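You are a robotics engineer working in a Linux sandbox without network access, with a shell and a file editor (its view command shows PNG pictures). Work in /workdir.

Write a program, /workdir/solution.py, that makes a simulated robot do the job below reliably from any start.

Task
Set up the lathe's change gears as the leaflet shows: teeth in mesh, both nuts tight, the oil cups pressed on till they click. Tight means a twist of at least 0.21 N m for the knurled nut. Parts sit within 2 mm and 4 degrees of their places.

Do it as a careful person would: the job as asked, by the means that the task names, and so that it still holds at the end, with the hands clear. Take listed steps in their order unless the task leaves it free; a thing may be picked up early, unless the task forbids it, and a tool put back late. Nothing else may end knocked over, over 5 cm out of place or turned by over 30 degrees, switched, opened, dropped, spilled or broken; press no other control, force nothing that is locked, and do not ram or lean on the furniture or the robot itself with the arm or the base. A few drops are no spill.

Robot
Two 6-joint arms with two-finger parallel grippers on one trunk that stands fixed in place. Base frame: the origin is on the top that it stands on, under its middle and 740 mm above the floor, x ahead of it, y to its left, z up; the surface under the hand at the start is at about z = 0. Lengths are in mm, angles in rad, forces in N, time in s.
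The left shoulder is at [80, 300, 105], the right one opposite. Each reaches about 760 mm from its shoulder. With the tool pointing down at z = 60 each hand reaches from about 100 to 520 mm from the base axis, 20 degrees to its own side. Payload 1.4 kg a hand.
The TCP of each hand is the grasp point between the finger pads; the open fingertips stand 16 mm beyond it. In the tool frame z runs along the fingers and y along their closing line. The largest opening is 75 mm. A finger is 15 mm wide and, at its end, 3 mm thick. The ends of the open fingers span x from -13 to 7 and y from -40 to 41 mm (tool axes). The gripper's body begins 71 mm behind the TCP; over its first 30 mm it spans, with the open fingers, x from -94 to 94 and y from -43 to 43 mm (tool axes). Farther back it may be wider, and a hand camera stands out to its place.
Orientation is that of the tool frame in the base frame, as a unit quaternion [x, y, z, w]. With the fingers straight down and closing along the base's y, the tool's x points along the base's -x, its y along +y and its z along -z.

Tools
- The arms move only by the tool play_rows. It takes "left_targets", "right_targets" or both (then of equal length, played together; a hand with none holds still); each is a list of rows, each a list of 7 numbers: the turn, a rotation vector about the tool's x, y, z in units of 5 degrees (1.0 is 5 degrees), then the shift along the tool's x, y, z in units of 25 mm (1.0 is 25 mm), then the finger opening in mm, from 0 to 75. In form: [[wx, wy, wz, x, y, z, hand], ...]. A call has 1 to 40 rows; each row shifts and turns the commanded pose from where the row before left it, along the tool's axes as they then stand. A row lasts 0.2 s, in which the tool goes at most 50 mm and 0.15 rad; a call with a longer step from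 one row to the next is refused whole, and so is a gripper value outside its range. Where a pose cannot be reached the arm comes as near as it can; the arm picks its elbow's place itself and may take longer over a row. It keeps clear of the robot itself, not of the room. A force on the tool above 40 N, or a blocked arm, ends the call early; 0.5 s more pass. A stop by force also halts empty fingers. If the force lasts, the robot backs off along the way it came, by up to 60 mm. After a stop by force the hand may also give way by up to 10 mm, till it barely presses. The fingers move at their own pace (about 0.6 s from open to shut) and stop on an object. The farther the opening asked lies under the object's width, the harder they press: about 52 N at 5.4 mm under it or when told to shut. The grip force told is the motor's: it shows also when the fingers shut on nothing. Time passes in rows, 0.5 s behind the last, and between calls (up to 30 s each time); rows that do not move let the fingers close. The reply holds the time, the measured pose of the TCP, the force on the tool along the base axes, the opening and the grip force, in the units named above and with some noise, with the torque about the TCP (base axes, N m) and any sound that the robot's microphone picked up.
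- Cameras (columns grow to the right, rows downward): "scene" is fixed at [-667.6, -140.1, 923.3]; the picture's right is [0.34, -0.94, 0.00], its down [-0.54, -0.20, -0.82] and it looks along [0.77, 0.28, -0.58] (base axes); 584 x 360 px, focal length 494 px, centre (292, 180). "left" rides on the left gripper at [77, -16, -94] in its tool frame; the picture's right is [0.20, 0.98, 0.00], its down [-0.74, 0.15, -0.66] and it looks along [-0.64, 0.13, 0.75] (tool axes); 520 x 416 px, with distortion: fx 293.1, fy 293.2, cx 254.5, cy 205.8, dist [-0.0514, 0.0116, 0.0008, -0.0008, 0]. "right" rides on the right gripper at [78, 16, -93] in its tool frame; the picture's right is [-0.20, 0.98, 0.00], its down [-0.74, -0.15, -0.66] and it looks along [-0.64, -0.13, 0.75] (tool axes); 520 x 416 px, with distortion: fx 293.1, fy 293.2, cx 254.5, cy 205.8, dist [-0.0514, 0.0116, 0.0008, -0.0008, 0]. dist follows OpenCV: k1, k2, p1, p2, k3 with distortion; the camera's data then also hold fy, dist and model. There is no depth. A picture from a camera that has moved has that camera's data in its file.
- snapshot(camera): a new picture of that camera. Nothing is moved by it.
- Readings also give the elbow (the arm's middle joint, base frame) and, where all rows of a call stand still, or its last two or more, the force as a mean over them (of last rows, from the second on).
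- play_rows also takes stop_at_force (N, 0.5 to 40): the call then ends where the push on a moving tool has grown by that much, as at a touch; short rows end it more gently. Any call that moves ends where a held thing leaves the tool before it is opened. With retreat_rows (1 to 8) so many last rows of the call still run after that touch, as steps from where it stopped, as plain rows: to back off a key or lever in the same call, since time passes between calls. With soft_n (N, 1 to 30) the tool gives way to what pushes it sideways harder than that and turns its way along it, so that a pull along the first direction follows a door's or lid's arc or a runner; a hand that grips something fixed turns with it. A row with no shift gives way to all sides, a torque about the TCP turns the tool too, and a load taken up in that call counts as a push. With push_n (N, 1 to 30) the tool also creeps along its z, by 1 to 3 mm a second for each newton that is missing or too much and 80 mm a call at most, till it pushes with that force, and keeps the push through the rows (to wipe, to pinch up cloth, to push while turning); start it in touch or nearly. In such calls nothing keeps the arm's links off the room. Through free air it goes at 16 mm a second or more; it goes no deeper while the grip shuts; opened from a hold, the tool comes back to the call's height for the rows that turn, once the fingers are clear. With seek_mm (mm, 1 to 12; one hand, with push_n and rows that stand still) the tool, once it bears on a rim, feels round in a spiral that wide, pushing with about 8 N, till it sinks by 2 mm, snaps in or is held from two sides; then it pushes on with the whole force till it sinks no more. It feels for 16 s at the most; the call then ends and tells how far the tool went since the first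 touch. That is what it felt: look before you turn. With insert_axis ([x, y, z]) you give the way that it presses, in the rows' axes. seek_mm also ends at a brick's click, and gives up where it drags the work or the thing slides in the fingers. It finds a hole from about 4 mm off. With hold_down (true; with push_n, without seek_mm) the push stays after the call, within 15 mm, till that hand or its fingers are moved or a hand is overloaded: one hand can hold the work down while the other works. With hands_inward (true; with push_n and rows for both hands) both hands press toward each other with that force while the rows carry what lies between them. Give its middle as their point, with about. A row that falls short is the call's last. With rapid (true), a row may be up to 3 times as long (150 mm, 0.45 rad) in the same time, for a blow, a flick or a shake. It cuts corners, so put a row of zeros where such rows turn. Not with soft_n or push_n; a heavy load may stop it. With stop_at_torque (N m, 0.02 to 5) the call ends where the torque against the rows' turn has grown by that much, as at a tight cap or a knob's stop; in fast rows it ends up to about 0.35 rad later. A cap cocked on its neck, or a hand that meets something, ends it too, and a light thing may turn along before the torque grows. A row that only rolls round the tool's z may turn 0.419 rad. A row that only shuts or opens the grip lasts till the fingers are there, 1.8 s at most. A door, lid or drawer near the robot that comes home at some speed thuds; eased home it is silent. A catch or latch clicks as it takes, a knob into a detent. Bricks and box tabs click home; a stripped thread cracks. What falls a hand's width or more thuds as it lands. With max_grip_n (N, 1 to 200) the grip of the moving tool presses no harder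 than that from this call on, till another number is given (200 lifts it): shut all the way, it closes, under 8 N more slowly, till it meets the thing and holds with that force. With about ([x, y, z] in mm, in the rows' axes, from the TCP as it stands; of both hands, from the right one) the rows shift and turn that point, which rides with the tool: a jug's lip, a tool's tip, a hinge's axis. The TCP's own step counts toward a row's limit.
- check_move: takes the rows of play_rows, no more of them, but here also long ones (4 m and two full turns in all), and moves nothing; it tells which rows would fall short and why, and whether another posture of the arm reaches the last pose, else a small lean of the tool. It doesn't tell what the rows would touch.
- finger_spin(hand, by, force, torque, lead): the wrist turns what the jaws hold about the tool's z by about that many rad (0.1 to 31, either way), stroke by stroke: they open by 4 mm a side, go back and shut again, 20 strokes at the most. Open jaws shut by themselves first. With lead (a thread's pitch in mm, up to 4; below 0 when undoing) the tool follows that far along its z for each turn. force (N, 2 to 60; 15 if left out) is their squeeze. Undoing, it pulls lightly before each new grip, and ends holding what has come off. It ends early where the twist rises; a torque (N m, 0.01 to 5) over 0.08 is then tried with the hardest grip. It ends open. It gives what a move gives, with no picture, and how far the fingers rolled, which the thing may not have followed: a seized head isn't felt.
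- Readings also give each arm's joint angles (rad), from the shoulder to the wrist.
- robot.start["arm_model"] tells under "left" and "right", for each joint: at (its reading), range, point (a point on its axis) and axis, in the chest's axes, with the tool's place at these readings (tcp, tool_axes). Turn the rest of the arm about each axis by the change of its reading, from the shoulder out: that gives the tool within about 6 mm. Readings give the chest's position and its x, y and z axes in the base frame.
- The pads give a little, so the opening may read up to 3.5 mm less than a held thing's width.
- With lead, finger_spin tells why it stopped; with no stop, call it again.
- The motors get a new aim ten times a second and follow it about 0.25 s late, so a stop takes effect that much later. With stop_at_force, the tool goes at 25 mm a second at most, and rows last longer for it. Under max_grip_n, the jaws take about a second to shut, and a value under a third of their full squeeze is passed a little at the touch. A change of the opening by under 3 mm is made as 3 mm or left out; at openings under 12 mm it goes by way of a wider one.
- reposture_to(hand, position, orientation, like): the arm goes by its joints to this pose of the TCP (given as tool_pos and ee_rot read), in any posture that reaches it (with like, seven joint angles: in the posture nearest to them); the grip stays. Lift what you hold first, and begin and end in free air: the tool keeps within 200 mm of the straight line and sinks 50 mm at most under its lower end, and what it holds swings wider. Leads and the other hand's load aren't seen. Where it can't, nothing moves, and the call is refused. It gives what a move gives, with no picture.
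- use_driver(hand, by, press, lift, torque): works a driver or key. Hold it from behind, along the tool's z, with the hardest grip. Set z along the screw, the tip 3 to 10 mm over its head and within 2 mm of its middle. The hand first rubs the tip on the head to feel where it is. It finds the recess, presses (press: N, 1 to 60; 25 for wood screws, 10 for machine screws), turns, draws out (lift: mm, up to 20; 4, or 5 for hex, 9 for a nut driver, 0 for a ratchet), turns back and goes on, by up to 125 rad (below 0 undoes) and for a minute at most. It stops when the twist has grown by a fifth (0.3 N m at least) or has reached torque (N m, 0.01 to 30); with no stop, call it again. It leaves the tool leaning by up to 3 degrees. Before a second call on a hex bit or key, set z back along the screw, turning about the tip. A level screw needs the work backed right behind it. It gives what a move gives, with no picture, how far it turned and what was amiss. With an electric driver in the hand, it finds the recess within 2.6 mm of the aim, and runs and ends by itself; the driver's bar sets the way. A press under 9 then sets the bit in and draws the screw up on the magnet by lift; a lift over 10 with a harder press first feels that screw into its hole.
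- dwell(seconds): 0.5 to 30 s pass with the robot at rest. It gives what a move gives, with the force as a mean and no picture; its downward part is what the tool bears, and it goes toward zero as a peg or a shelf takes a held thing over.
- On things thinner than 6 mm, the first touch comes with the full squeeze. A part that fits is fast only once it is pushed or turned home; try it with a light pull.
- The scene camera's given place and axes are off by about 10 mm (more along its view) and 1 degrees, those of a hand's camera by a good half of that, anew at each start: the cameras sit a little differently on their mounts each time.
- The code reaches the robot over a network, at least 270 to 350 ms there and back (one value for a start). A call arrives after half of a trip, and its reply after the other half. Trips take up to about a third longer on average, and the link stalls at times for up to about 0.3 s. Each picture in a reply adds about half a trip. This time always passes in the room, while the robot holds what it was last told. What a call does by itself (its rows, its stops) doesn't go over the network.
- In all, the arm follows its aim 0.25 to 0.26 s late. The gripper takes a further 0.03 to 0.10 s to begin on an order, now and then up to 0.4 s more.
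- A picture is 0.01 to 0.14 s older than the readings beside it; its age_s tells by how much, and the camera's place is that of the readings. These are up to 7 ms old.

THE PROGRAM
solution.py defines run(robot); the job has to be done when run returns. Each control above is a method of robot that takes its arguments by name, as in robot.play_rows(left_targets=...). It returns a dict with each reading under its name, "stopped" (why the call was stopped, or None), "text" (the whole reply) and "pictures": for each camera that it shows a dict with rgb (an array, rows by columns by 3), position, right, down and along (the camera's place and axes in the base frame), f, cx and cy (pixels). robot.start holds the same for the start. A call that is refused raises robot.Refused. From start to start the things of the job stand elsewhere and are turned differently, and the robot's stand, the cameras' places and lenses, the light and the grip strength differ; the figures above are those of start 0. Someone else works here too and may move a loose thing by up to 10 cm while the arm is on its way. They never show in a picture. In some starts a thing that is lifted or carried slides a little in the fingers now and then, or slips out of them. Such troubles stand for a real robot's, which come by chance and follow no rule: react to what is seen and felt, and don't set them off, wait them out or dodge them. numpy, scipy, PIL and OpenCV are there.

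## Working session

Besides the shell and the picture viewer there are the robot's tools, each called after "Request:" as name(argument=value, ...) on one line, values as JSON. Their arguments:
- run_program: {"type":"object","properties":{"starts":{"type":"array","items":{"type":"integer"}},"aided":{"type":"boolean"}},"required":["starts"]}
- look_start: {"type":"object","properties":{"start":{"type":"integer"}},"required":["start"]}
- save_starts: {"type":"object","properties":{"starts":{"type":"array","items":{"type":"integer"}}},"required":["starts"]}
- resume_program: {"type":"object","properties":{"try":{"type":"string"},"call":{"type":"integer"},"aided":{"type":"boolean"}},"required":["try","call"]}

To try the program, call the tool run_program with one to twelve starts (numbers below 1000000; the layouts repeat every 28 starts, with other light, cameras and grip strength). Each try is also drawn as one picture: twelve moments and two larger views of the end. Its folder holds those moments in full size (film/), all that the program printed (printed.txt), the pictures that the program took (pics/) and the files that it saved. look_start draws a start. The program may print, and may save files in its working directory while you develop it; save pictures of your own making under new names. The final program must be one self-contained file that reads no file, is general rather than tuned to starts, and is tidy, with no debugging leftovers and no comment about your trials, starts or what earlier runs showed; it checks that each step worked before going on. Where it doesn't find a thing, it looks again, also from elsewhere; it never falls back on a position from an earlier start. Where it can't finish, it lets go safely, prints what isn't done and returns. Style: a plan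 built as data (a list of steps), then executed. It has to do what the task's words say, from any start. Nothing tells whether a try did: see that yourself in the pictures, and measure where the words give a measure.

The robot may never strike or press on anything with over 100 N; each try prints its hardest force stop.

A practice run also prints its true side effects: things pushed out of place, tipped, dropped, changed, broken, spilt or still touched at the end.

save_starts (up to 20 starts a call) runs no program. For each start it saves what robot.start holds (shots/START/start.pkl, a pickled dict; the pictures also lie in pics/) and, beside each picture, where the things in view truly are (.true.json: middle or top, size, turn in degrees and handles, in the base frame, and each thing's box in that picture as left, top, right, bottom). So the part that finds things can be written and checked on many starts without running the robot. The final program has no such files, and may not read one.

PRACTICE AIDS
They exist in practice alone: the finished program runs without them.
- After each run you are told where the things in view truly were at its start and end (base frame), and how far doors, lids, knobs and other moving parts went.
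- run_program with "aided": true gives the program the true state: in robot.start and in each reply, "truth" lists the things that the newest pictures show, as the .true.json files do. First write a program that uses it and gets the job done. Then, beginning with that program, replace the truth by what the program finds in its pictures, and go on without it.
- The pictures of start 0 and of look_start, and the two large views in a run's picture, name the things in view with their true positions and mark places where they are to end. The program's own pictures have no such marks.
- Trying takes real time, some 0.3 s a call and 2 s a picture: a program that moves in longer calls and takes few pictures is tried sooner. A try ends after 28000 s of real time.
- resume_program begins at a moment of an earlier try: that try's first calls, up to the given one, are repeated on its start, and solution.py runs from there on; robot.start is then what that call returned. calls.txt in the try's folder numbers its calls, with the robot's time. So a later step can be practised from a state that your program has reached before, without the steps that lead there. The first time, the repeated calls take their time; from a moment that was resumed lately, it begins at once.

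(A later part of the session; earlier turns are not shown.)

```bash
cd /workdir; cat src/11_fitting.py
```

```text
# ---------------------------------------------------------------- putting a part on its stud

class Fitting:
    """One step of the plan: a part's way from the table to its seat. Heights are those of its underside."""

    HOVER = 117.0
    BUSHING_TOP = 69.5
    THREAD_TOP, PITCH = 91.0, 1.5
    SINK = 0.12         # mm by which the readings sink for each newton of push
    HARDEST = 26.0      # N
    TIGHT = 0.42        # N m as read: what is asked, the wrist's friction and a margin

    def __init__(self, bench, step):
        self.bench, self.arm, self.step, self.kind, self.seat = bench, bench.main, step, step.kind, step.seat
        self.entry = self.BUSHING_TOP if self.kind.rounds[-1][4] > 8 else TIPS["A" if self.kind is BAR else step.stud]
        self.yaw, self.aside = 0.0, np.zeros(2)
        self.found_at, self.visited, self.fast, self.tolerance = None, False, False, 1.3
        self.arm.clicks = 0

    # ---- poses

    @property
    def axis(self):
        return self.bench.plate.frame @ upright(STUDS[self.step.stud], 0)

    @property
    def place(self):
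        """The part in the hand, from the foot of the stud."""
        return inverse(self.axis) @ self.arm.tool @ self.arm.in_hand

    @property
    def height(self):
        return self.place[2, 3] + self.SINK * self.arm.push

    def tool_for(self, height, turned=0.0, aside=(0, 0)):
        return self.axis @ upright(*(self.aside + aside), height, self.yaw + turned) @ inverse(self.arm.in_hand)

    def yaws(self, in_hand):
        """The part's turns on the stud at which the hand has room from above it down to its seat."""
        arm, router = self.arm, Router(self.bench, self.arm, alone=True)
        ahead = arm.bearing(self.axis[:3, 3]) - heading_of(self.axis @ inverse(in_hand))
        for yaw in sorted((0, np.pi), key=lambda each: abs(wrap(each - ahead))) if self.kind.slab else ahead + np.array(TURNS):
            stations = [arm.within_reach(self.axis @ upright(0, 0, height, yaw) @ inverse(in_hand), 0.06)
                        for height in (self.HOVER, (self.HOVER + self.seat) / 2, self.seat)]
            if all(q is not None and router.clearance(q, self.kind.grip[0] + 14, loaded=False) > 0.5 for q in stations):
                yield yaw

    def suits(self, in_hand):
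        """Whether the part can be fitted as it sits in the hand."""
        tilt = np.arctan2(-in_hand[0, 2], -in_hand[2, 2])
        return -0.1 < tilt < 0.53 and any(True for _ in self.yaws(in_hand))

    def arc(self, sense, height, gap, roll):
        """The hand's way round the stud as far as it can go, in steps of roll (rad)."""
        router, tools = Router(self.bench, self.arm), []
        while len(tools) * roll < 4.2:
            tool = self.tool_for(height, sense * roll * (len(tools) + 1))
            q = self.arm.within_reach(tool, 0.1)
            if q is None or router.clearance(q, gap, loaded=False) < 0:
                break
            tools.append(tool)
        return tools

    # ---- getting the part onto the stud

    def line_up(self):
        """Carries the part over the stud and measures both there."""
        bench, arm, self.aside, self.fast = self.bench, self.arm, np.zeros(2), False
        take_turn(bench, arm)
        for self.yaw in itertools.islice(self.yaws(arm.in_hand), 5):
            if not Router(bench, arm).travel([self.tool_for(self.HOVER)], margin=0):
                continue
            check_hold(arm)
            picture = bench.look(arm)
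            slid = bench.measure_held(arm, picture)
            if slid is not None and slid > 4.5 and self.kind.height > 10:
                set_down(bench, arm)
                raise Failure(f"the {self.kind.name} slid in the fingers")
            if slid is not None and (bench.measure_plate(arm, picture) or bench.recognise_plate(arm, picture)):
                if np.linalg.norm(self.place[:2, 3]) < 15 and arm.within_reach(self.tool_for(self.seat)) is not None:
                    break
        else:
            raise Failure(f"the {self.kind.name} could not be lined up with the stud")
        self.visited = True
        if self.entry < 80:
            arm.settle(self.tool_for(self.HOVER - 4), 1.8, 5.0)
            arm.go(arm.line(self.tool_for(self.entry + 8)), pace=10)
        arm.settle(self.tool_for(self.entry + 4.5), 0.9, 3.0)

    def move(self, tools, push, pace=5.0, **options):
        """Takes the hand through some poses while the part bears on the stud."""
        self.arm.go([self.arm.reach(tool) for tool in tools], pace=pace, push=push, free=False, **options)
        check_hold(self.arm)

    def descend(self, height, push, pace=5.0):
        self.move([self.tool_for(height)], push, pace)

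    def stir(self, force, push):
        """Presses the part round in a circle, and rocks it about the stud's axis, while pushing it down."""
        arm, height, rock, tools = self.arm, self.height - 1, 0.015 if self.kind.slab else 0.07, []
        for angle in np.arange(1, 13) * np.pi / 6:
            q = arm.reach(self.tool_for(height, rock * np.sin(2 * angle)))
            tools.append(arm.tool_at(q + arm.give(q, force * direction(angle))))
        self.move(tools + [self.tool_for(height)], push, pace=20)

    def aim_anew(self, number):
        """Lifts the part off the stud's rim and holds it over the next point of a spiral."""
        self.aside = 0.9 * np.sqrt(number) * direction(2.4 * number)[:2]
        self.descend(self.height + 4, push=0)
        self.arm.settle(self.tool_for(self.entry + 3.5), 0.7, 2.5)

    def turn_teeth(self, number):
        """Lifts a gear off its neighbour's teeth and turns it by a part of a tooth."""
        shares = wrap(0.38 * np.array([number - 1, number]), 1.0)
        height, turned = self.seat + 15, (shares[1] - shares[0]) * 2 * np.pi / self.kind.teeth
        self.move([self.tool_for(height), self.tool_for(height, turned)], push=0)
        self.yaw += turned

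    def lower(self, goal, meshing=False):
        """Slides the part down to a height, pushing harder where it is snug and working it past what it catches on."""
        push, lowest, caught_at, catches = 0.0, self.height, np.inf, 0
        while self.height > goal + 1.5:
            entering = self.height > self.entry - 3
            aim = self.height - 7 if entering else max(self.height - 16 + push / 3, goal - 3)
            self.descend(aim, push, 2.5 if entering else 5.0)
            if np.linalg.norm(self.place[:2, 3]) > 7:
                raise Failure(f"the {self.kind.name} went beside the stud")
            height, on_rim = self.height, self.height > self.entry - 3
            on_teeth = meshing and 6 < height - self.seat < 12.5
            snug = self.entry == self.BUSHING_TOP and not on_rim and not on_teeth
            push = float(np.clip(push + (0.4 if snug else 0.17) * (height - aim), 0, 3 if on_rim else self.HARDEST))
            stalled, lowest = height > lowest - 1.2, min(height, lowest)
            if stalled and height < goal + 3:
                break
            if stalled:
                caught_at, catches = (height, 1) if height < caught_at - 3 else (caught_at, catches + 1)
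                if catches > 9:
                    raise Failure(f"the {self.kind.name} sticks {height - goal:.0f} mm above its seat")
                if on_teeth:
                    self.turn_teeth(catches)
                elif on_rim and catches % 2 == 0:
                    self.aim_anew(catches // 2 - 1)
                elif not snug:
                    self.stir(1 + catches / (8 if on_rim else 3), push=3)

    # ---- the ways of bringing a part home

    def slide_on(self, meshing=False):
        self.lower(self.seat - min(self.kind.grip[1], 0), meshing)
        self.descend(self.height - 4, min(self.arm.push + 6, self.HARDEST + 2))

    def mesh_in(self):
        self.slide_on(meshing=True)

    def drop_on_dogs(self):
        """Turns the gear until the pockets under it fall over the dogs of the gear below."""
        self.lower(self.seat + 4)
        self.descend(self.seat - 1, push=2)
        riding, roll = self.height, 0.08
        for sense in (-1, 1):
            tools = self.arc(sense, self.seat - 1, self.kind.grip[0] + 14, roll)
            while tools and self.height > max(riding - 2.6, self.seat + 1):
                self.move(tools[:10], push=2, pace=15)
                self.yaw, tools = self.yaw + sense * roll * len(tools[:10]), tools[10:]
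        self.descend(self.height - 3, push=6)

    def screw_on(self):
        """Runs the nut down its thread stroke by stroke, and tightens it."""
        arm, roll, gap = self.arm, 0.13, self.kind.grip[0] + 15
        self.lower(self.THREAD_TOP)
        height = min(self.height, self.THREAD_TOP)
        for _ in range(25):
            began = self.yaw
            if self.tighten(height) or not self.run_down(height, gap, roll) and self.tighten(height):
                return
            height = max(height - self.PITCH * ((began - self.yaw + 0.5) % (2 * np.pi) - 0.5) / (2 * np.pi), self.seat)
            arm.release(gap)
            tools = self.arc(1, height + 0.5, gap, roll)
            self.move(tools or [self.tool_for(height)], push=0, pace=20, then_open=0)
            self.yaw += roll * len(tools)
        raise Failure("the nut does not come tight")

    def run_down(self, height, gap, roll):
        """Turns the nut as far as the hand can go; tells whether it ran freely all the way."""
        try:
            self.move(self.arc(-1, height - 1, gap, roll) or [self.tool_for(height)], push=2, pace=20, stop_at_torque=0.18)
            return True
        except Stopped as stop:
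            if "torque" not in str(stop):
                raise
            return False
        finally:
            self.yaw = yaw_of(self.place)

    def tighten(self, height):
        """Turns the nut a little, and again with a harder grip while it resists; tells whether it withstood enough."""
        for grip in (25, 35, 50):
            tools = self.arc(-1, height - 0.5, self.kind.grip[0], 0.05)[:4]
            if len(tools) < 4:
                break
            self.move(tools, push=1.5, pace=7, max_grip_n=grip)
            self.yaw, twist = yaw_of(self.place), self.arm.reply[self.arm.side + "_torque"][2]
            self.fast = twist > self.TIGHT
            if self.fast or twist < 0.2:
                break
        return self.fast

    def snap_on(self):
        """Presses the cup harder and harder until it clicks: in the grip, and then on its top."""
        arm = self.arm
        self.lower(self.seat + 1)
        for push in range(8, 25, 4):
            if not arm.clicks and self.height > self.seat - 2:
                self.descend(self.height - 1, push)
        if not arm.clicks:
            axes = hand_axes(heading_of(arm.tool), TILTS[0])
            touch = pose(apply(self.axis, UP * (self.seat + self.kind.height)) - axes @ (4, 0, 16), axes)
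            let_go(arm, self.kind)
            arm.play([], then_open=0)
            arm.settle(shifted(touch, UP * 7), 1.2, 2.5)
            for push in (2, 14, 24, 31):
                if not arm.clicks:
                    arm.go([arm.reach(touch)], pace=2.5, push=push, free=False)
        self.fast = arm.clicks > 0

    # ---- checking, and trying again

    def inspect(self):
        """Looks how high the part is on the stud, from a second side if it does not seem to be home."""
        bench, arm, top = self.bench, self.arm, self.axis @ pose(UP * (self.seat + self.kind.height))
        for turned in (0, 0.7, -0.7):
            poses = views(arm, top[:3, 3], max(140 - top[2, 3], 55), turns=(turned, turned / 2))
            if not turned or Router(bench, arm).travel(poses):
                picture = bench.look(arm)
                bench.measure_plate(arm, picture)
                earlier, self.found_at = self.found_at, bench.height_on_stud(picture, self.kind, self.axis, self.seat - 2.5, self.entry + 3)
                if self.found_at is not None and (self.home or earlier is not None and abs(earlier - self.found_at) < 1.5):
                    break
                self.found_at = earlier if self.found_at is None else self.found_at

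    @property
    def home(self):
        return self.found_at is not None and self.found_at < self.seat + self.tolerance

    def take_again(self):
        """Takes hold of the part where it sits on the stud."""
        thing = Thing(self.bench.belief, self.kind, self.axis @ upright(0, 0, self.found_at))
        grasp = self.grasp_on_stud(thing)
        take_hold(self.arm, thing, grasp)
        self.yaw, self.aside, self.visited = yaw_of(self.place), np.zeros(2), True

    def grasp_on_stud(self, thing):
        arm, router = self.arm, Router(self.bench, self.arm)
        for tilt, turned in itertools.product(TILTS[:4], (0, np.pi) if self.kind.slab else TURNS):
            grasp = Grasp(arm, self.kind, turned + (yaw_of(self.axis) if self.kind.slab else arm.bearing(self.axis[:3, 3])), tilt, 16)
            arm.opening = grasp.opening
            if grasp.clearance(router, thing.frame) > 0 and router.travel([grasp.hover(thing.frame)], margin=0):
                return grasp
        raise Failure(f"there is no clear way to the {self.kind.name} on its stud")

    def withdraw(self):
        """Leaves the part if it is on the stud, and brings the hands up; looks at the stud if they were there."""
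        self.found_at = None
        for arm in self.bench.arms:
            if arm.held and not arm.holds(self.kind):
                arm.held, self.bench.last_known = None, arm.tool[:3, 3] * [1, 1, 0]
            threaded = arm is self.arm and np.linalg.norm(self.place[:2, 3]) < 8 and self.height < self.entry - 3
            if arm.held and not threaded:
                lift(arm, 15)
            elif arm.tool[2, 3] < 150 or arm.held:
                let_go(arm, self.kind)
        if self.visited and not self.arm.held:
            self.visited = False
            lift(self.arm, max(140 - self.arm.tool[2, 3], 1))
            self.inspect()

    def carry_out(self):
        bench, arm = self.bench, self.arm
        for attempt in range(8):
            try:
                for each in bench.arms:
                    if each.held and (each is not arm or attempt % 2 == 0 or not self.suits(arm.in_hand)):
                        set_down(bench, each)
                if self.found_at is not None:
                    self.take_again()
                else:
                    if not arm.held:
                        fetch(bench, self.kind, self.suits)
                    self.line_up()
                self.step.way(self)
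            except Failure as trouble:
                print(f"Trouble: {trouble}.")
            with contextlib.suppress(Failure):
                self.withdraw()
            if self.home and (self.fast or self.kind not in (NUT, CUP)):
                bench.fitted.append((self.kind, upright(STUDS[self.step.stud], 0, self.seat)))
                bench.wanted.remove(self.kind)
                bench.last_known = None
                return
            self.tolerance += 0.3 * (self.found_at is not None and self.tolerance < 1.8)
        raise Failure(f"the {self.kind.name} could not be fitted on stud {self.step.stud}")
```

```bash
cd /workdir; cat dev/common.py dev/t4.py dev/drop.py dev/cfg.py; cat lg.sh exp/ed.py exp/rec.py exp/t_lie.py exp/t_plan.py
```

```text
import pickle,time
np.set_printoptions(suppress=True,precision=1,linewidth=200)
NAMES={'gear plate':PLATE,'flanged bushing':BUSHING,'small steel gear':STEEL,'large iron gear':IRON,'small brass gear':BRASS,'large fiber gear':FIBER,'spacer':SPACER,'tie bar':BAR,'thick washer':WASHER,'knurled nut':NUT,'oil cup':CUP}
def overlay(pic,items,sc=2,teeth=True,crop=None,text=''):
    im=cv2.resize(pic.rgb[:,:,::-1],None,fx=sc,fy=sc,interpolation=cv2.INTER_CUBIC)
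    for kind,fr in items:
        P,D=outline(kind,apply(inverse(fr),pic.eye),teeth);P=apply(fr,P);ok=pic.shows(P)&~hides(kind,fr,P,pic.eye,-.1)
        for k2,f2 in items:
            if f2 is not fr: ok&=~hides(k2,f2,P,pic.eye,.3)
        for u in pic.project(P[ok]): cv2.circle(im,tuple(np.round((u+.5)*sc-.5).astype(int).tolist()),1,(0,255,0),-1)
    if crop is not None:
        u=np.clip(np.round(pic.project(crop[0])[0]*sc).astype(int),crop[1],np.array(im.shape[1::-1])-crop[1]);im=im[u[1]-crop[1]:u[1]+crop[1],u[0]-crop[1]:u[0]+crop[1]]
    im=np.ascontiguousarray(im[::-1,::-1]);cv2.putText(im,text,(4,16),0,.5,(0,255,255),1);return im
def sheet(ims,path,cols):
    ims=list(ims)+[ims[0]*0]*(-len(ims)%cols);cv2.imwrite(path,np.vstack([np.hstack(ims[k:k+cols]) for k in range(0,len(ims),cols)]))
CAP=200
class Spy:
    def __init__(s,robot,n=0): s.r=robot;s.n=n;s.last=n+CAP;s.start=robot.start;s.Refused=robot.Refused;s.log=[]
    def __getattr__(s,name):
        def f(**k):
            if s.n>=s.last: raise SystemExit('call cap')
            s.n+=1;r=getattr(s.r,name)(**k)
            s.log.append((name,k,{a:({c:{x:y for x,y in p.items() if x!='rgb'} for c,p in b.items()} if a=='pictures' else b) for a,b in r.items()}));return r
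        return f
def dump(o):
    def conv(x,seen):
        if id(x) in seen: return seen[id(x)]
        if isinstance(x,Spy): return ('@robot',)
        if isinstance(x,Kind): return ('@kind',x.name if x.name!='x' else 'oil cup')
        if type(x).__name__ in globals() and hasattr(x,'__dict__') and not isinstance(x,(Picture,Rotation)):
            d={'@class':type(x).__name__};seen[id(x)]=d;d.update({k:conv(v,seen) for k,v in x.__dict__.items()});return d
        if isinstance(x,Picture): return None
        if isinstance(x,list): return [conv(v,seen) for v in x]
        if isinstance(x,tuple): return tuple(conv(v,seen) for v in x)
        if isinstance(x,dict): return {k:conv(v,seen) for k,v in x.items() if k not in('pictures','arm_model')}
        return x
    return conv(o,{})
def undump(o,robot):
    KN={v.name:v for v in globals().values() if isinstance(v,Kind)}
    def conv(x,seen):
        if id(x) in seen: return seen[id(x)]
        if isinstance(x,tuple) and len(x) and isinstance(x[0],str) and x[0]=='@robot': return robot
        if isinstance(x,tuple) and len(x) and isinstance(x[0],str) and x[0]=='@kind': return KN[x[1]]
        if isinstance(x,dict) and '@class' in x:
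            y=object.__new__(globals()[x['@class']]);seen[id(x)]=y;y.__dict__.update({k:conv(v,seen) for k,v in x.items() if k!='@class'});return y
        if isinstance(x,list): return [conv(v,seen) for v in x]
        if isinstance(x,tuple): return tuple(conv(v,seen) for v in x)
        if isinstance(x,dict): return {k:conv(v,seen) for k,v in x.items()}
        return x
    return conv(o,{})
def checkpoint(b,tag):
    pickle.dump(dump(b),open(f'ck_{b.robot.n}.pkl','wb'));print('== checkpoint',tag,b.robot.n)
def restore(robot,run,n):
    return undump(pickle.load(open(f'/workdir/runs/{run}/ck_{n}.pkl','rb')),Spy(robot,n))
import os,sys,traceback
RESUME=None;MODES={}
def which(robot):
    for n in MODES:
        st=pickle.load(open(f'/workdir/shots/{n}/start.pkl','rb'))
        if all(np.allclose(st[k],robot.start[k],atol=.35) for k in('left_tool_pos','right_tool_pos')): return n
LOGF=open('log.txt','w');SPY=[None];BENCH=[None];RECS=[];DEPTH=[0]
def now(): 
    return SPY[0].log[-1][2].get('time',0) if SPY[0].log else 0
def log(*a):
    print(f'{SPY[0].n:4d} {now():6.1f}','  '*DEPTH[0],*a,file=LOGF,flush=True)
def truth():
    for e in SPY[0].log[::-1]:
        if e[2].get('truth'): return e[2]['truth']
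    return []
def near_truth(kind,frame):
    c=apply(frame,UP*kind.height/2);T=[t for t in truth() if NAMES.get(t['name']) is kind]
    if not T: return ''
    t=min(T,key=lambda t:np.linalg.norm(np.array(t['centre'])-c));return f"err {c-np.array(t['centre'])}"
def wrapf(owner,name,before=None,after=None,quiet=False):
    f=getattr(owner,name) if owner else globals()[name]
    @functools.wraps(f)
    def g(*a,**k):
        if not quiet: log(name,before(*a,**k) if before else '')
        DEPTH[0]+=not quiet
        try: r=f(*a,**k)
        except Failure as e: DEPTH[0]-=not quiet;log(name,'FAILS',e);raise
        DEPTH[0]-=not quiet
        if after: log(name,'->',after(r,*a,**k))
        return r
    if owner: setattr(owner,name,g)
    else: globals()[name]=g
    return g
def tilt_of(t): return np.arctan2(t[2,0],-t[2,2])
def armtext(a):
    t=a.tool;r=a.reply;return f"{a.side[0]} {t[:3,3]} h{wrap(heading_of(t)-a.bearing(t[:3,3])):.2f} t{tilt_of(t):.2f} gap {a.gap:.1f} F{np.array(r[a.side+'_wrist_force'])} tz {r[a.side+'_torque'][2]:.2f}"
def fittext(f):
    p=f.place;return f"h {f.height:.1f} xy {p[:2,3]} lean {lean_of(p):.1f} yaw {yaw_of(p):.2f} push {f.arm.push}"
def held_text(a): return f"in_hand {a.in_hand[:3,3]} tilt {np.arctan2(-a.in_hand[0,2],-a.in_hand[2,2]):.3f} side {a.in_hand[1,2]:.3f}"
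def patch():
    play=Arm.play
    def p(s,path,**k):
        try: play(s,path,**k)
        finally: log('.',len(path),k or '',armtext(s),s.reply['stopped'] or '',*[l for l in s.reply['text'].splitlines() if l.startswith('heard')])
    Arm.play=p
    look=Bench.look
    def l(s,arm):
        pic=look(s,arm);RECS.append(dict(n=SPY[0].n,side=arm and arm.side,rgb=pic.rgb,camera=pic.camera.copy(),clear=np.packbits(pic.clear),wood=pic.wood,focal=pic.focal,centre=pic.centre,dist=pic.dist,truth=SPY[0].log[-1][2].get('truth'),bench=pickle.dumps(dump(s))));log('look',len(RECS)-1);return pic
    Bench.look=l
    fb=fit_best
    def fit(pic,kind,*a,**k):
        r=fb(pic,kind,*a,**k);log('fit',kind.name,f'q {r.quality:.2f} n {r.count}',r.frame[:3,3],f'lean {lean_of(r.frame):.1f}');return r
    globals()['fit_best']=fit
    wrapf(Bench,'measure_part',after=lambda r,b,a,p,t:f"{r} {t.frame[:3,3]} {near_truth(t.kind,t.frame)}",quiet=True)
    wrapf(Bench,'measure_held',after=lambda r,b,a,p:f"{r and round(r,1)} {held_text(a)} {near_truth(a.held.kind,a.tool@a.in_hand)}",quiet=True)
    wrapf(Bench,'review',after=lambda r,b,p:' '.join(f"{t.kind.name[:4]}({t.frame[0,3]:.0f},{t.frame[1,3]:.0f}){t.trust:.1f}" for t in r),quiet=True)
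    wrapf(Bench,'height_on_stud',after=lambda r,*a:r,quiet=True)
    wrapf(Arm,'settle',after=lambda r,a,t,*k:nudge_between(t,a.tool_at(a.q))[3:],quiet=True)
    wrapf(Router,'travel',after=lambda r,*a,**k:r,quiet=True)
    for n in('survey','find_plate','practise','rest','search','fetch','lift','let_go','set_down','clear_hands'): wrapf(None,n)
    wrapf(None,'approach',after=lambda r,*a:f"{r[1].arm.side} tilt {r[1].tilt} spare {r[1].spare}")
    wrapf(None,'take_hold',after=lambda r,a,*k:held_text(a))
    for n in('descend','stir','aim_anew','turn_teeth'): wrapf(Fitting,n,after=lambda r,f,*a,**k:f"{np.round(a,1)} {k or ''} {fittext(f)}",quiet=True)
    for n in('line_up','lower','tighten','take_again'): wrapf(Fitting,n,after=lambda r,f,*a,**k:f"{r} {fittext(f)}")
    wrapf(Fitting,'inspect',after=lambda r,f:f"{f.found_at} seat {f.seat} {near_truth(f.kind,f.axis@upright(0,0,f.seat))}")
    co=Fitting.carry_out
    def c(f):
        pickle.dump(dump(f.bench),open(f'ck_{SPY[0].n}.pkl','wb'));log('=====',f.kind.name,f.step.stud,f'real {time.time()-T0:.0f} cpu {time.process_time():.0f}');co(f)
    Fitting.carry_out=c
    def pr(*a): log('PRINT',*a);__builtins__['print'](SPY[0].n,*a) if isinstance(__builtins__,dict) else __builtins__.print(SPY[0].n,*a)
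    return pr
_print=print
def log(*a):
    _print(f'{SPY[0].n:4d} {now():6.1f}','  '*DEPTH[0],*a,file=LOGF,flush=True)
_run=run;T0=time.time()
def run(robot):
    global print,survey,Bench
    globals()['CAP']=DEVCAP
    SPY[0]=spy=Spy(robot,RESUME[1] if RESUME else 0);patch()
    def print(*a): log('PRINT',*a);_print(spy.n,*a)
    try:
        if RESUME:
            b=undump(pickle.load(open(f'/workdir/runs/{RESUME[0]}/ck_{RESUME[1]}.pkl','rb')),spy);to_do=PLAN[len(b.fitted):][:DEVSTEPS]
            try:
                for s in to_do: Fitting(b,s).carry_out()
            except Failure as e: print('Giving up',e)
            clear_hands(b)
        elif which(robot) in MODES: MODES[which(robot)](spy)
        else:
            del PLAN[DEVSTEPS:];_run(spy)
    except SystemExit as e: print('exit',e)
    except Exception: print(traceback.format_exc())
    finally:
        log('end',f'real {time.time()-T0:.0f} cpu {time.process_time():.0f}');pickle.dump(RECS,open('recs.pkl','wb'));pickle.dump(spy.log,open('calls.pkl','wb'))
def drop(b,arm,H,rng,speed):
    """lets the held part fall while the hand moves sideways"""
    th=arm.held;router=Router(b,arm)
    for place in free_places(b,th.kind)[::3]:
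        if router.travel([turned_to(arm,pose(place+UP*H),arm.bearing(place))],margin=0): break
    else: raise Failure('no place')
    way=direction(arm.bearing(place)+rng.choice([-1.57,1.57,3.14]))
    end=nudged(arm.tool,np.r_[rng.normal(size=2)*.08,0,way*speed*4])
    row=arm.row;cnt=[0]
    def r(tw):
        cnt[0]+=1
        if cnt[0]==3: arm.opening=th.kind.grip[0]+4
        return row(tw)
    arm.row=r
    try: arm.go([arm.reach(end)],pace=max(speed,3))
    except Failure as e: log('drop',e)
    del arm.row;arm.held=None;return place+way*speed*2
def drops(spy):
    b=Bench(spy,[s.kind for s in PLAN]);survey(b);rng=np.random.default_rng(int(abs(spy.start['left_tool_pos'][0])*10));arm=b.main
    for kind in(BUSHING,CUP,SPACER,BUSHING,CUP,NUT,SPACER,CUP,BRASS,WASHER,BUSHING,NUT,STEEL):
        try:
            fetch(b,kind,lambda ih:True);H=rng.choice([30,70,115,115]);sp=rng.choice([2,12,25]);at=drop(b,arm,H,rng,sp);b.wanted.remove(kind)
            arm.opening=0.;arm.play([],then_open=0);spy.dwell(seconds=2)
            T=[t for t in truth() if NAMES.get(t['name']) is kind];t=min(T,key=lambda t:np.linalg.norm(np.array(t['centre'])-at),default=None)
            print('DROP',kind.name,H,sp,at,t and {k:v for k,v in t.items() if k not in('name','size')})
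            if t and np.linalg.norm(np.array(t['centre'])-at)<200: at=np.array(t['centre'],float)*[1,1,0]
            b.fixtures.append((Kind('x','',((0,30,0,32,0),)),pose(at)))
            for turned,d in((0,150),(.6,70)):
                if Router(b,arm).travel(views(arm,at,d,turns=(turned,turned/2))): b.look(arm);log('DROPVIEW',kind.name,len(RECS)-1,at)
        except Failure as e:
            print('fail',kind.name,e)
            if arm.held: arm.held=None
DEVCAP=850;DEVSTEPS=17
#!/bin/bash
# lg.sh run from to [all]
if [ -z "$4" ]; then F='  \. \|travel ->\|  lift\|search\|fit gear plate\|review ->'; else F='XXXX'; fi
awk -v a=$2 -v b=$3 '$1>=a && $1<=b' runs/$1/log.txt | grep -v "$F" | sed -E 's/^ *([0-9]+) +[0-9.]+ +/\1 /; s/ +/ /g; s/\[ /[/g' | cut -c1-${W:-140}
def sub(path,old,new,count=1):
    path='/workdir/src/'+path if not path.startswith('/') else path
    t=open(path).read()
    assert t.count(old)>=1,(path,old)
    assert count!=1 or t.count(old)==1,(path,old,t.count(old))
    open(path,'w').write(t.replace(old,new))
def between(path,first,last,new):
    path='/workdir/src/'+path
    t=open(path).read();assert t.count(first)==1,(first,t.count(first));a=t.index(first);b=t.index(last,a+1) if last else len(t)
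    open(path,'w').write(t[:a]+new+t[b:])
import sys;sys.path.insert(0,'/workdir')
import lib
from lib import *
exec(open('/workdir/dev/common.py').read())
_R={}
def recs(run):
    if run not in _R: _R[run]=pickle.load(open(f'/workdir/runs/{run}/recs.pkl','rb'))
    return _R[run]
def get(run,i):
    e=recs(run)[i];b=undump(pickle.loads(e['bench']),None)
    p=Picture(dict(rgb=e['rgb'],f=e['focal'][0],fy=e['focal'][1],cx=e['centre'][0],cy=e['centre'][1],dist=e['dist']),e['camera'].copy())
    p.clear=np.unpackbits(e['clear'])[:p.clear.size].reshape(p.clear.shape).astype(bool);p.wood=e['wood']
    return b,next((a for a in b.arms if a.side==e['side']),None),p,e
def tr(e,kind,near):
    T=[t for t in e['truth'] or [] if NAMES.get(t['name']) is kind]
    return min(T,key=lambda t:np.linalg.norm(np.array(t['centre'])-near),default=None)
if __name__=='__main__':
    ims=[]
    for a in sys.argv[2:]:
        run,i=a.split(':');b,arm,p,e=get(run,int(i))
        ims.append(overlay(p,[s for s in b.shapes() if s[0] not in(MAST,LEAFLET)]+b.carried() if sys.argv[1]=='o' else [],sc=1.25,text=a))
    sheet(ims,'/workdir/view/r.png',min(len(ims),2 if len(ims)<5 else 3))
import sys,re;sys.path.insert(0,'/workdir/exp')
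from rec import *
ims=[]
for run in('045_start6','045_start7','045_start8'):
    for l in open(f'/workdir/runs/{run}/log.txt'):
        m=re.search(r'DROPVIEW (.*) (\d+) \[(.*)\]',l)
        if not m: continue
        b,arm,p,e=get(run,int(m[2]));at=np.array(m[3].split(),float);kind={k.name:k for k in NAMES.values()}[m[1]];t=tr(e,kind,at)
        if kind not in ROLLING or not t or np.linalg.norm(np.array(t['centre'])-at)>30: continue
        b.fixtures=[f for f in b.fixtures if f[0] is not CUP][:3];b.toppled=set(ROLLING);b.wanted=[s.kind for s in PLAN];b.measure_plate(arm,p)
        t0=time.time();S=b.sightings(p);dt=time.time()-t0
        c=np.array(t['centre'],float);near=[s for s in S if np.linalg.norm(apply(s.frame,s.kind.middle)-c)<45]
        other=[s for s in S if s not in near and lies(s.frame)] if 0 else [s for s in S if all(s is not x for x in near) and lies(s.frame)]
        f=lambda s:f"{s.kind.name[:4]} {'L%.0f'%np.degrees(pointing(s.frame)) if lies(s.frame) else 'U'} {s.merit:.2f}"
        print(run[-1],m[2],m[1][:4],t['tilt'],t['yaw'],'->',[f(s)+' '+str(np.round(apply(s.frame,s.kind.middle)-c)) for s in near],'| other lying',[f(s)+' %.0f'%np.linalg.norm(s.frame[:3,3]-p.eye)+str((tr(e,s.kind,s.frame[:3,3]) or {}).get('tilt')) for s in other],f'{dt:.1f}s')
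        if t['tilt'] in(88,90,96): ims.append(overlay(p,[(s.kind,s.frame) for s in near],sc=2,crop=(c,85),text=f"{run[-1]}:{m[2]}"))
sheet(ims,'/workdir/view/r.png',7)
import sys;sys.path.insert(0,'/workdir')
import lib
from lib import *
exec(open('/workdir/dev/common.py').read())
ALL=pickle.load(open('/workdir/allt.pkl','rb'))
def tframe(t): return upright(*t['centre'][:2],15 if t['name'] in('tie bar','thick washer') else 0,np.radians(t['yaw']))
class R: pass
ROWS=[0]
def go(s,st,pace=30,**k):
    s.resting=False
    if len(st): ROWS[0]+=len(s.steps(st,pace));s.q=np.array(st[-1]);s.command=s.q.copy()
    if s.opening or not s.held and s.gap>45: s.gap=s.opening
def grip(s,o,**k): s.opening=o;s.gap=o or CUR[0].grip[0]
Arm.go=go;Arm.grip=grip
Bench.look=lambda s,a:None;Bench.measure_plate=Bench.measure_held=Bench.measure_part=Bench.recognise_plate=lambda *a:True
Bench.review=lambda s,p:list(s.loose);Bench.height_on_stud=lambda s,p,k,ax,lo,hi:lo+2.5
CUR=[None];LOGS=[]
th=lib.take_hold
def take(arm,thing,g):
    if arm is not B.main or g.tilt!=.22 or g.spare!=24: LOGS.append(f"{thing.kind.name[:4]}:{'H' if arm is not B.main else ''}t{g.tilt}{'s' if g.spare!=24 else ''}r{arm.distance(thing.frame[:3,3]):.0f}")
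    th(arm,thing,g)
lib.take_hold=take
sd=lib.set_down
def setd(b,a):
    try: sd(b,a);LOGS.append('SET')
    except Failure:
        P=free_places(b,a.held.kind);print('places',len(P),b.plate.frame[:3,3],sorted([(round(a.distance(p)),round(b.main.distance(p))) for p in P])[:4]);raise SystemExit
lib.set_down=setd
def way(f):
    f.arm.go([f.arm.reach(f.tool_for(f.seat))],5);f.fast=True
    if f.kind in(NUT,BRASS): LOGS.append(f"arc{(len(f.arc(1,f.seat,46,.13))+len(f.arc(-1,f.seat,46,.13)))*.13:.1f}")
ro=Router.route
def route(s,goal,gap):
    w=ro(s,goal,gap)
    if w is None and len(LOGS)<14:
        a=s.arm;t=a.tool;g=a.tool_at(goal);LOGS.append(f"[NOROUTE {CUR[0] and CUR[0].name[:4]} {a.side[0]} ex{len(s.exits(a.q,gap))},{len(s.exits(goal,gap))} cl{s.clearance(a.q,gap):.0f},{s.clearance(goal,gap):.0f} {t[:3,3].round()} h{wrap(heading_of(t)-a.bearing(t[:3,3])):.1f} {g[:3,3].round()}]")
    elif w is None: raise SystemExit(print(LOGS))
    return w
Router.route=route
for n in [int(a) for a in sys.argv[1:]] or range(28):
    r=R();r.start=pickle.load(open(f'/workdir/shots/{n}/start.pkl','rb'));T=list(ALL[n].values());t0=time.time();ROWS[0]=0;LOGS.clear()
    B=b=Bench(r,[s.kind for s in PLAN])
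    for t in T:
        if t['name'] in NAMES:
            x=Thing(b.belief,NAMES[t['name']],tframe(t));x.trust=1
            if x.kind is PLATE: b.plate=x
            else: b.loose.append(x)
    bar=[t for t in b.loose if t.kind is BAR][0].frame@pose((0,0,-15))
    if apply(inverse(bar),b.plate.frame[:3,3])[1]>0: bar=bar@upright(0,0,0,np.pi)
    b.rack=bar@pose((52,0,0));b.fixtures+=[(LEAFLET,bar@pose((30,95,0))@LEAFLET_LEAN),(RACK,b.rack)]
    b.main=min(b.arms,key=lambda a:a.distance(b.plate.frame[:3,3]))
    for a in b.arms: a.opening=a.gap=0;rest(b,a);a.practised=True
    for s in PLAN:
        CUR[0]=s.kind
        if not b.candidates(s.kind): b.fitted.append((s.kind,upright(STUDS[s.stud],0,s.seat)));continue
        try: Fitting(b,Step(s.kind,s.stud,s.seat,way)).carry_out()
        except Failure as e: print('FAIL',e);break
    print(n,f'{time.time()-t0:.0f}s rows {ROWS[0]} r{b.main.distance(b.plate.frame[:3,3]):.0f}',' '.join(LOGS),flush=True)
```

```bash
cd /workdir; for s in 12 19 1 11; do echo "--- $s"; a=$(grep -n "===== tie bar" runs/046_start$s/log.txt | awk '{print $2}' | head -1); a=$(grep "===== tie bar" runs/046_start$s/log.txt | awk '{print $1}'); b=$(grep "===== thick washer\|===== washer" runs/046_start$s/log.txt | head -1 | awk '{print $1}'); W=150 ./lg.sh 046_start$s $a $b | grep -v "look\|measure_part\|fit \|approach\|fetch\|settle" | head -40; done
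```

```text
--- 12
261 height_on_stud -> 45.3669267227405
261 inspect -> 45.3669267227405 seat 45.4 err [-3.7 1.6 0.4]
261 ===== tie bar B real 634 cpu 33
281 take_hold 
285 take_hold -> in_hand [2.2 -0. 17.3] tilt 0.221 side -0.000
286 line_up 
288 measure_held -> 2.0 in_hand [4.1 0.4 16.9] tilt 0.222 side 0.001 err [-2.3 1.4 0.2]
290 measure_held -> 0.6 in_hand [4.3 0.2 16.3] tilt 0.226 side 0.003 err [-2.7 -0.8 0.1]
290 line_up FAILS the tie bar could not be lined up with the stud
290 PRINT Trouble: the tie bar could not be lined up with the stud.
291 line_up 
293 measure_held -> 0.3 in_hand [4.5 0.1 16.2] tilt 0.227 side 0.003 err [-1.6 0.7 -0.1]
295 line_up -> None h 109.6 xy [-0.1 -0.5] lean 0.2 yaw 3.14 push 0.0
295 lower 
296 descend -> [102.6 0. 2.5] h 101.7 xy [0.6 -0.1] lean 0.1 yaw 3.14 push 0.0
297 descend -> [85.7 0. 5. ] h 89.7 xy [-0.1 -0.2] lean 0.1 yaw -3.14 push 0.0
298 descend -> [74. 0.7 5. ] h 82.7 xy [1.9 -0.2] lean 0.3 yaw 3.14 push 0.6813526003009935
299 descend -> [67.4 2.2 5. ] h 80.0 xy [0.8 -0.9] lean 0.4 yaw -3.13 push 2.1646461666053365
300 descend -> [67. 4.3 5. ] h 79.8 xy [1. -0.9] lean 0.5 yaw -3.14 push 4.301430035607812
301 stir -> [1.3] {'push': 3} h 80.5 xy [2.4 -0.5] lean 0.4 yaw -3.13 push 3
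302 descend -> [67. 6.5 5. ] h 79.7 xy [1.1 -1.2] lean 0.6 yaw -3.14 push 6.477032416907854
303 stir -> [1.7] {'push': 3} h 80.1 xy [1.8 -0.7] lean 0.4 yaw -3.13 push 3
304 descend -> [67. 8.6 5. ] h 79.5 xy [1.6 -0.9] lean 0.5 yaw -3.14 push 8.627599752058686
305 stir -> [2.] {'push': 3} h 80.2 xy [2.1 -0.9] lean 0.4 yaw -3.13 push 3
306 descend -> [67.8 10.8 5. ] h 79.4 xy [1.3 -1.3] lean 0.4 yaw -3.14 push 10.755702149726966
307 stir -> [2.3] {'push': 3} h 80.0 xy [2.6 -0.7] lean 0.5 yaw -3.14 push 3
308 descend -> [68.3 12.7 5. ] h 79.4 xy [1.3 -1.5] lean 0.5 yaw -3.14 push 12.737113103697435
309 stir -> [2.7] {'push': 3} h 79.6 xy [1.9 -0.8] lean 0.5 yaw -3.14 push 3
310 descend -> [68.5 14.6 5. ] h 79.1 xy [1.5 -1.4] lean 0.5 yaw -3.14 push 14.624424576914445
311 stir -> [3.] {'push': 3} h 79.6 xy [2. -0.8] lean 0.5 yaw -3.14 push 3
312 descend -> [69.1 16.4 5. ] h 78.8 xy [1.5 -1.7] lean 0.5 yaw -3.14 push 16.42596850407465
313 stir -> [3.3] {'push': 3} h 79.2 xy [2.5 -0.5] lean 0.5 yaw -3.14 push 3
314 descend FAILS stopped in row 3 (left hand): the force on the tool passed its limit at 48 N (the readings are from after the stop); the commanded p
314 lower FAILS stopped in row 3 (left hand): the force on the tool passed its limit at 48 N (the readings are from after the stop); the commanded pos
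314 PRINT Trouble: stopped in row 3 (left hand): the force on the tool passed its limit at 48 N (the readings are from after the stop); the commanded 
314 let_go 
317 inspect 
318 height_on_stud -> 70.62847884483564
318 inspect -> 70.62847884483564 seat 70.0 err [-2.4 0.6 -0. ]
318 ===== washer A real 855 cpu 42
--- 19
251 height_on_stud -> 44.35660559053279
251 inspect -> 44.35660559053279 seat 45.4 err [-0.7 -1.1 0.2]
251 ===== tie bar B real 600 cpu 29
253 take_hold 
255 take_hold -> in_hand [2. -0. 16.5] tilt 0.219 side -0.000
256 line_up 
258 measure_held -> 1.4 in_hand [3.3 0. 16.9] tilt 0.217 side -0.001 err [-1. -0.3 -0.2]
260 line_up -> None h 110.5 xy [0.1 0.5] lean 0.3 yaw 3.14 push 0.0
260 lower 
261 descend -> [103.5 0. 2.5] h 101.7 xy [0.3 0.1] lean 0.2 yaw 3.14 push 0.0
262 descend -> [85.7 0. 5. ] h 89.7 xy [0.2 0.9] lean 0.2 yaw 3.14 push 0.0
263 descend -> [74. 0.7 5. ] h 81.1 xy [-0. -0.1] lean 0.4 yaw 3.14 push 0.6881309290742179
264 descend -> [67. 1.9 5. ] h 80.2 xy [-0. -0.1] lean 0.9 yaw 3.14 push 1.8989855364471881
265 stir -> [1.3] {'push': 3} h 80.8 xy [1.1 0.1] lean 0.2 yaw 3.14 push 3
266 descend -> [67. 4.1 5. ] h 80.1 xy [-0.3 -0.2] lean 1.3 yaw 3.14 push 4.145563799463253
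267 stir -> [1.7] {'push': 3} h 80.7 xy [1. 0.1] lean 0.1 yaw 3.14 push 3
268 descend -> [67. 6.4 5. ] h 79.8 xy [-0.2 -0. ] lean 0.9 yaw 3.14 push 6.3799322755032355
269 stir -> [2.] {'push': 3} h 80.5 xy [0.7 -0.1] lean 0.2 yaw 3.14 push 3
270 descend -> [67.4 8.6 5. ] h 79.7 xy [-0.2 -0.2] lean 0.5 yaw 3.14 push 8.560733911815623
271 stir -> [2.3] {'push': 3} h 80.2 xy [0.9 0. ] lean 0.1 yaw 3.14 push 3
272 descend -> [67.7 10.7 5. ] h 79.6 xy [-0.7 -0.4] lean 1.1 yaw 3.14 push 10.663722523542305
273 stir -> [2.7] {'push': 3} h 80.0 xy [0.8 0.1] lean 0.1 yaw 3.14 push 3
274 descend -> [68.2 12.7 5. ] h 79.3 xy [-0.8 -0.4] lean 0.8 yaw 3.14 push 12.67249647409622
275 stir -> [3.] {'push': 3} h 79.7 xy [1. 0.] lean 0.2 yaw 3.14 push 3
276 descend -> [68.5 14.6 5. ] h 78.8 xy [-0.8 -0.6] lean 0.9 yaw 3.14 push 14.561238707738646
277 stir -> [3.3] {'push': 3} h 79.2 xy [1. 0.1] lean 0.4 yaw 3.14 push 3
278 descend -> [68.7 16.3 5. ] h 78.8 xy [-0.8 -0.9] lean 0.8 yaw 3.14 push 16.317286041458985
279 stir -> [3.7] {'push': 3} h 79.0 xy [0.9 0.2] lean 0.2 yaw 3.14 push 3
280 descend -> [69. 18. 5.] h 77.7 xy [-0.5 -1.3] lean 0.7 yaw 3.14 push 18.030747541479137
281 stir -> [4.] {'push': 3} h 78.6 xy [1.3 0.4] lean 0.1 yaw 3.14 push 3
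282 descend -> [69.1 19.5 5. ] h 76.7 xy [0. -2.] lean 0.4 yaw 3.14 push 19.512595421589868
283 stir -> [1.3] {'push': 3} h 78.3 xy [1.2 0.4] lean 0.1 yaw 3.14 push 3
284 descend -> [69.2 20.8 5. ] h 76.3 xy [-0. -2.] lean 0.2 yaw 3.14 push 20.803164686805417
285 stir -> [1.7] {'push': 3} h 77.9 xy [0.9 0.1] lean 0.3 yaw 3.14 push 3
286 descend -> [69.3 22. 5. ] h 76.1 xy [-0. -2.1] lean 0.3 yaw 3.14 push 22.01459045077959
287 stir -> [2.] {'push': 3} h 77.4 xy [1. 0.4] lean 0.3 yaw 3.14 push 3
288 descend -> [69.1 23.2 5. ] h 75.1 xy [-0.3 -2.3] lean 0.3 yaw 3.14 push 23.174038324671464
289 stir -> [2.3] {'push': 3} h 77.2 xy [0.7 0.3] lean 0.3 yaw 3.14 push 3
290 descend FAILS stopped in row 3 (left hand): the force on the tool passed its limit at 74 N (the readings are from after the stop); the commanded p
290 lower FAILS stopped in row 3 (left hand): the force on the tool passed its limit at 74 N (the readings are from after the stop); the commanded pos
--- 1
268 height_on_stud -> 44.04961107458054
268 inspect -> 44.04961107458054 seat 45.4 err [-0.7 0.3 0.4]
268 ===== tie bar B real 641 cpu 34
270 take_hold 
276 take_hold -> in_hand [2.7 0. 19.8] tilt 0.221 side -0.000
277 line_up 
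279 measure_held -> 1.7 in_hand [1.2 0. 19. ] tilt 0.217 side -0.003 err [-0.3 -0.7 0.4]
282 line_up -> None h 109.7 xy [-0.4 -0.9] lean 0.2 yaw -3.14 push 0.0
282 lower 
283 descend -> [102.7 0. 2.5] h 101.4 xy [-0.7 0.3] lean 0.2 yaw -3.14 push 0.0
284 descend -> [85.4 0. 5. ] h 90.2 xy [-0.8 1.7] lean 0.7 yaw -3.14 push 0.0
285 descend -> [74.4 0.8 5. ] h 89.4 xy [-1.5 1.3] lean 1.6 yaw -3.14 push 0.8156175002130162
286 stir -> [1.3] {'push': 3} h 81.9 xy [0.6 -0.5] lean 0.9 yaw -3.14 push 3
287 descend -> [67. 3.4 5. ] h 70.4 xy [-0.5 -0.1] lean 0.4 yaw -3.14 push 3.354120934789111
287 lower -> None h 70.4 xy [-0.5 -0.1] lean 0.4 yaw -3.14 push 3.354120934789111
288 descend -> [66.4 9.4] h 69.8 xy [0.3 0.1] lean 0.3 yaw -3.14 push 9.354120934789112
288 let_go 
291 inspect 
292 height_on_stud -> 69.98232690463077
292 inspect -> 69.98232690463077 seat 70.0 err [-1. 0.2 -0.1]
292 ===== washer A real 700 cpu 36
--- 11
268 height_on_stud -> 45.01805145564964
268 inspect -> 45.01805145564964 seat 45.4 err [-3.6 -1.2 0.3]
268 ===== tie bar B real 630 cpu 30
270 take_hold 
273 take_hold -> in_hand [2.5 0. 18.7] tilt 0.221 side -0.000
274 line_up 
276 measure_held -> 1.2 in_hand [1.3 -0. 18.9] tilt 0.230 side -0.000 err [-2.5 -1.2 0.5]
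277 line_up -> None h 108.7 xy [0.2 0.2] lean 0.2 yaw 3.14 push 0.0
277 lower 
278 descend -> [101.7 0. 2.5] h 100.5 xy [-0. 0.] lean 0.2 yaw 3.14 push 0.0
279 descend -> [84.5 0. 5. ] h 90.1 xy [-0. 0.8] lean 0.6 yaw 3.14 push 0.0
280 descend -> [74.4 1. 5. ] h 77.6 xy [-0.7 -0.3] lean 0.3 yaw 3.14 push 0.9506129482112476
281 descend -> [67. 1.5 5. ] h 77.4 xy [0. 0.1] lean 0.6 yaw 3.14 push 1.4985412610978885
282 stir -> [1.3] {'push': 3} h 77.7 xy [0.2 -0.3] lean 0.3 yaw 3.14 push 3
283 descend -> [67. 3.3 5. ] h 77.2 xy [-0.7 -0.2] lean 0.6 yaw 3.14 push 3.260929626005902
284 stir -> [1.7] {'push': 3} h 77.3 xy [0.6 -0. ] lean 0.2 yaw 3.14 push 3
285 descend -> [67. 5. 5.] h 77.4 xy [-0.5 -0.2] lean 0.5 yaw 3.14 push 4.991409843676287
286 stir -> [2.] {'push': 3} h 77.3 xy [0.5 -0.3] lean 0.4 yaw 3.14 push 3
287 descend -> [67. 6.8 5. ] h 77.2 xy [-0.7 -0.2] lean 0.8 yaw 3.14 push 6.755224099467885
288 stir -> [2.3] {'push': 3} h 77.1 xy [0.4 -0.2] lean 0.2 yaw 3.14 push 3
289 descend -> [67. 8.5 5. ] h 70.1 xy [-0.7 -1.1] lean 0.3 yaw -3.14 push 8.493889222430944
289 lower -> None h 70.1 xy [-0.7 -1.1] lean 0.3 yaw -3.14 push 8.493889222430944
290 descend -> [66.1 14.5] h 70.6 xy [-0.5 -1.2] lean 0.2 yaw -3.14 push 14.493889222430944
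290 let_go 
293 inspect 
294 height_on_stud -> 70.31827693828437
294 inspect -> 70.31827693828437 seat 70.0 err [-1.9 -1.6 -0. ]
294 ===== washer A real 748 cpu 32
```

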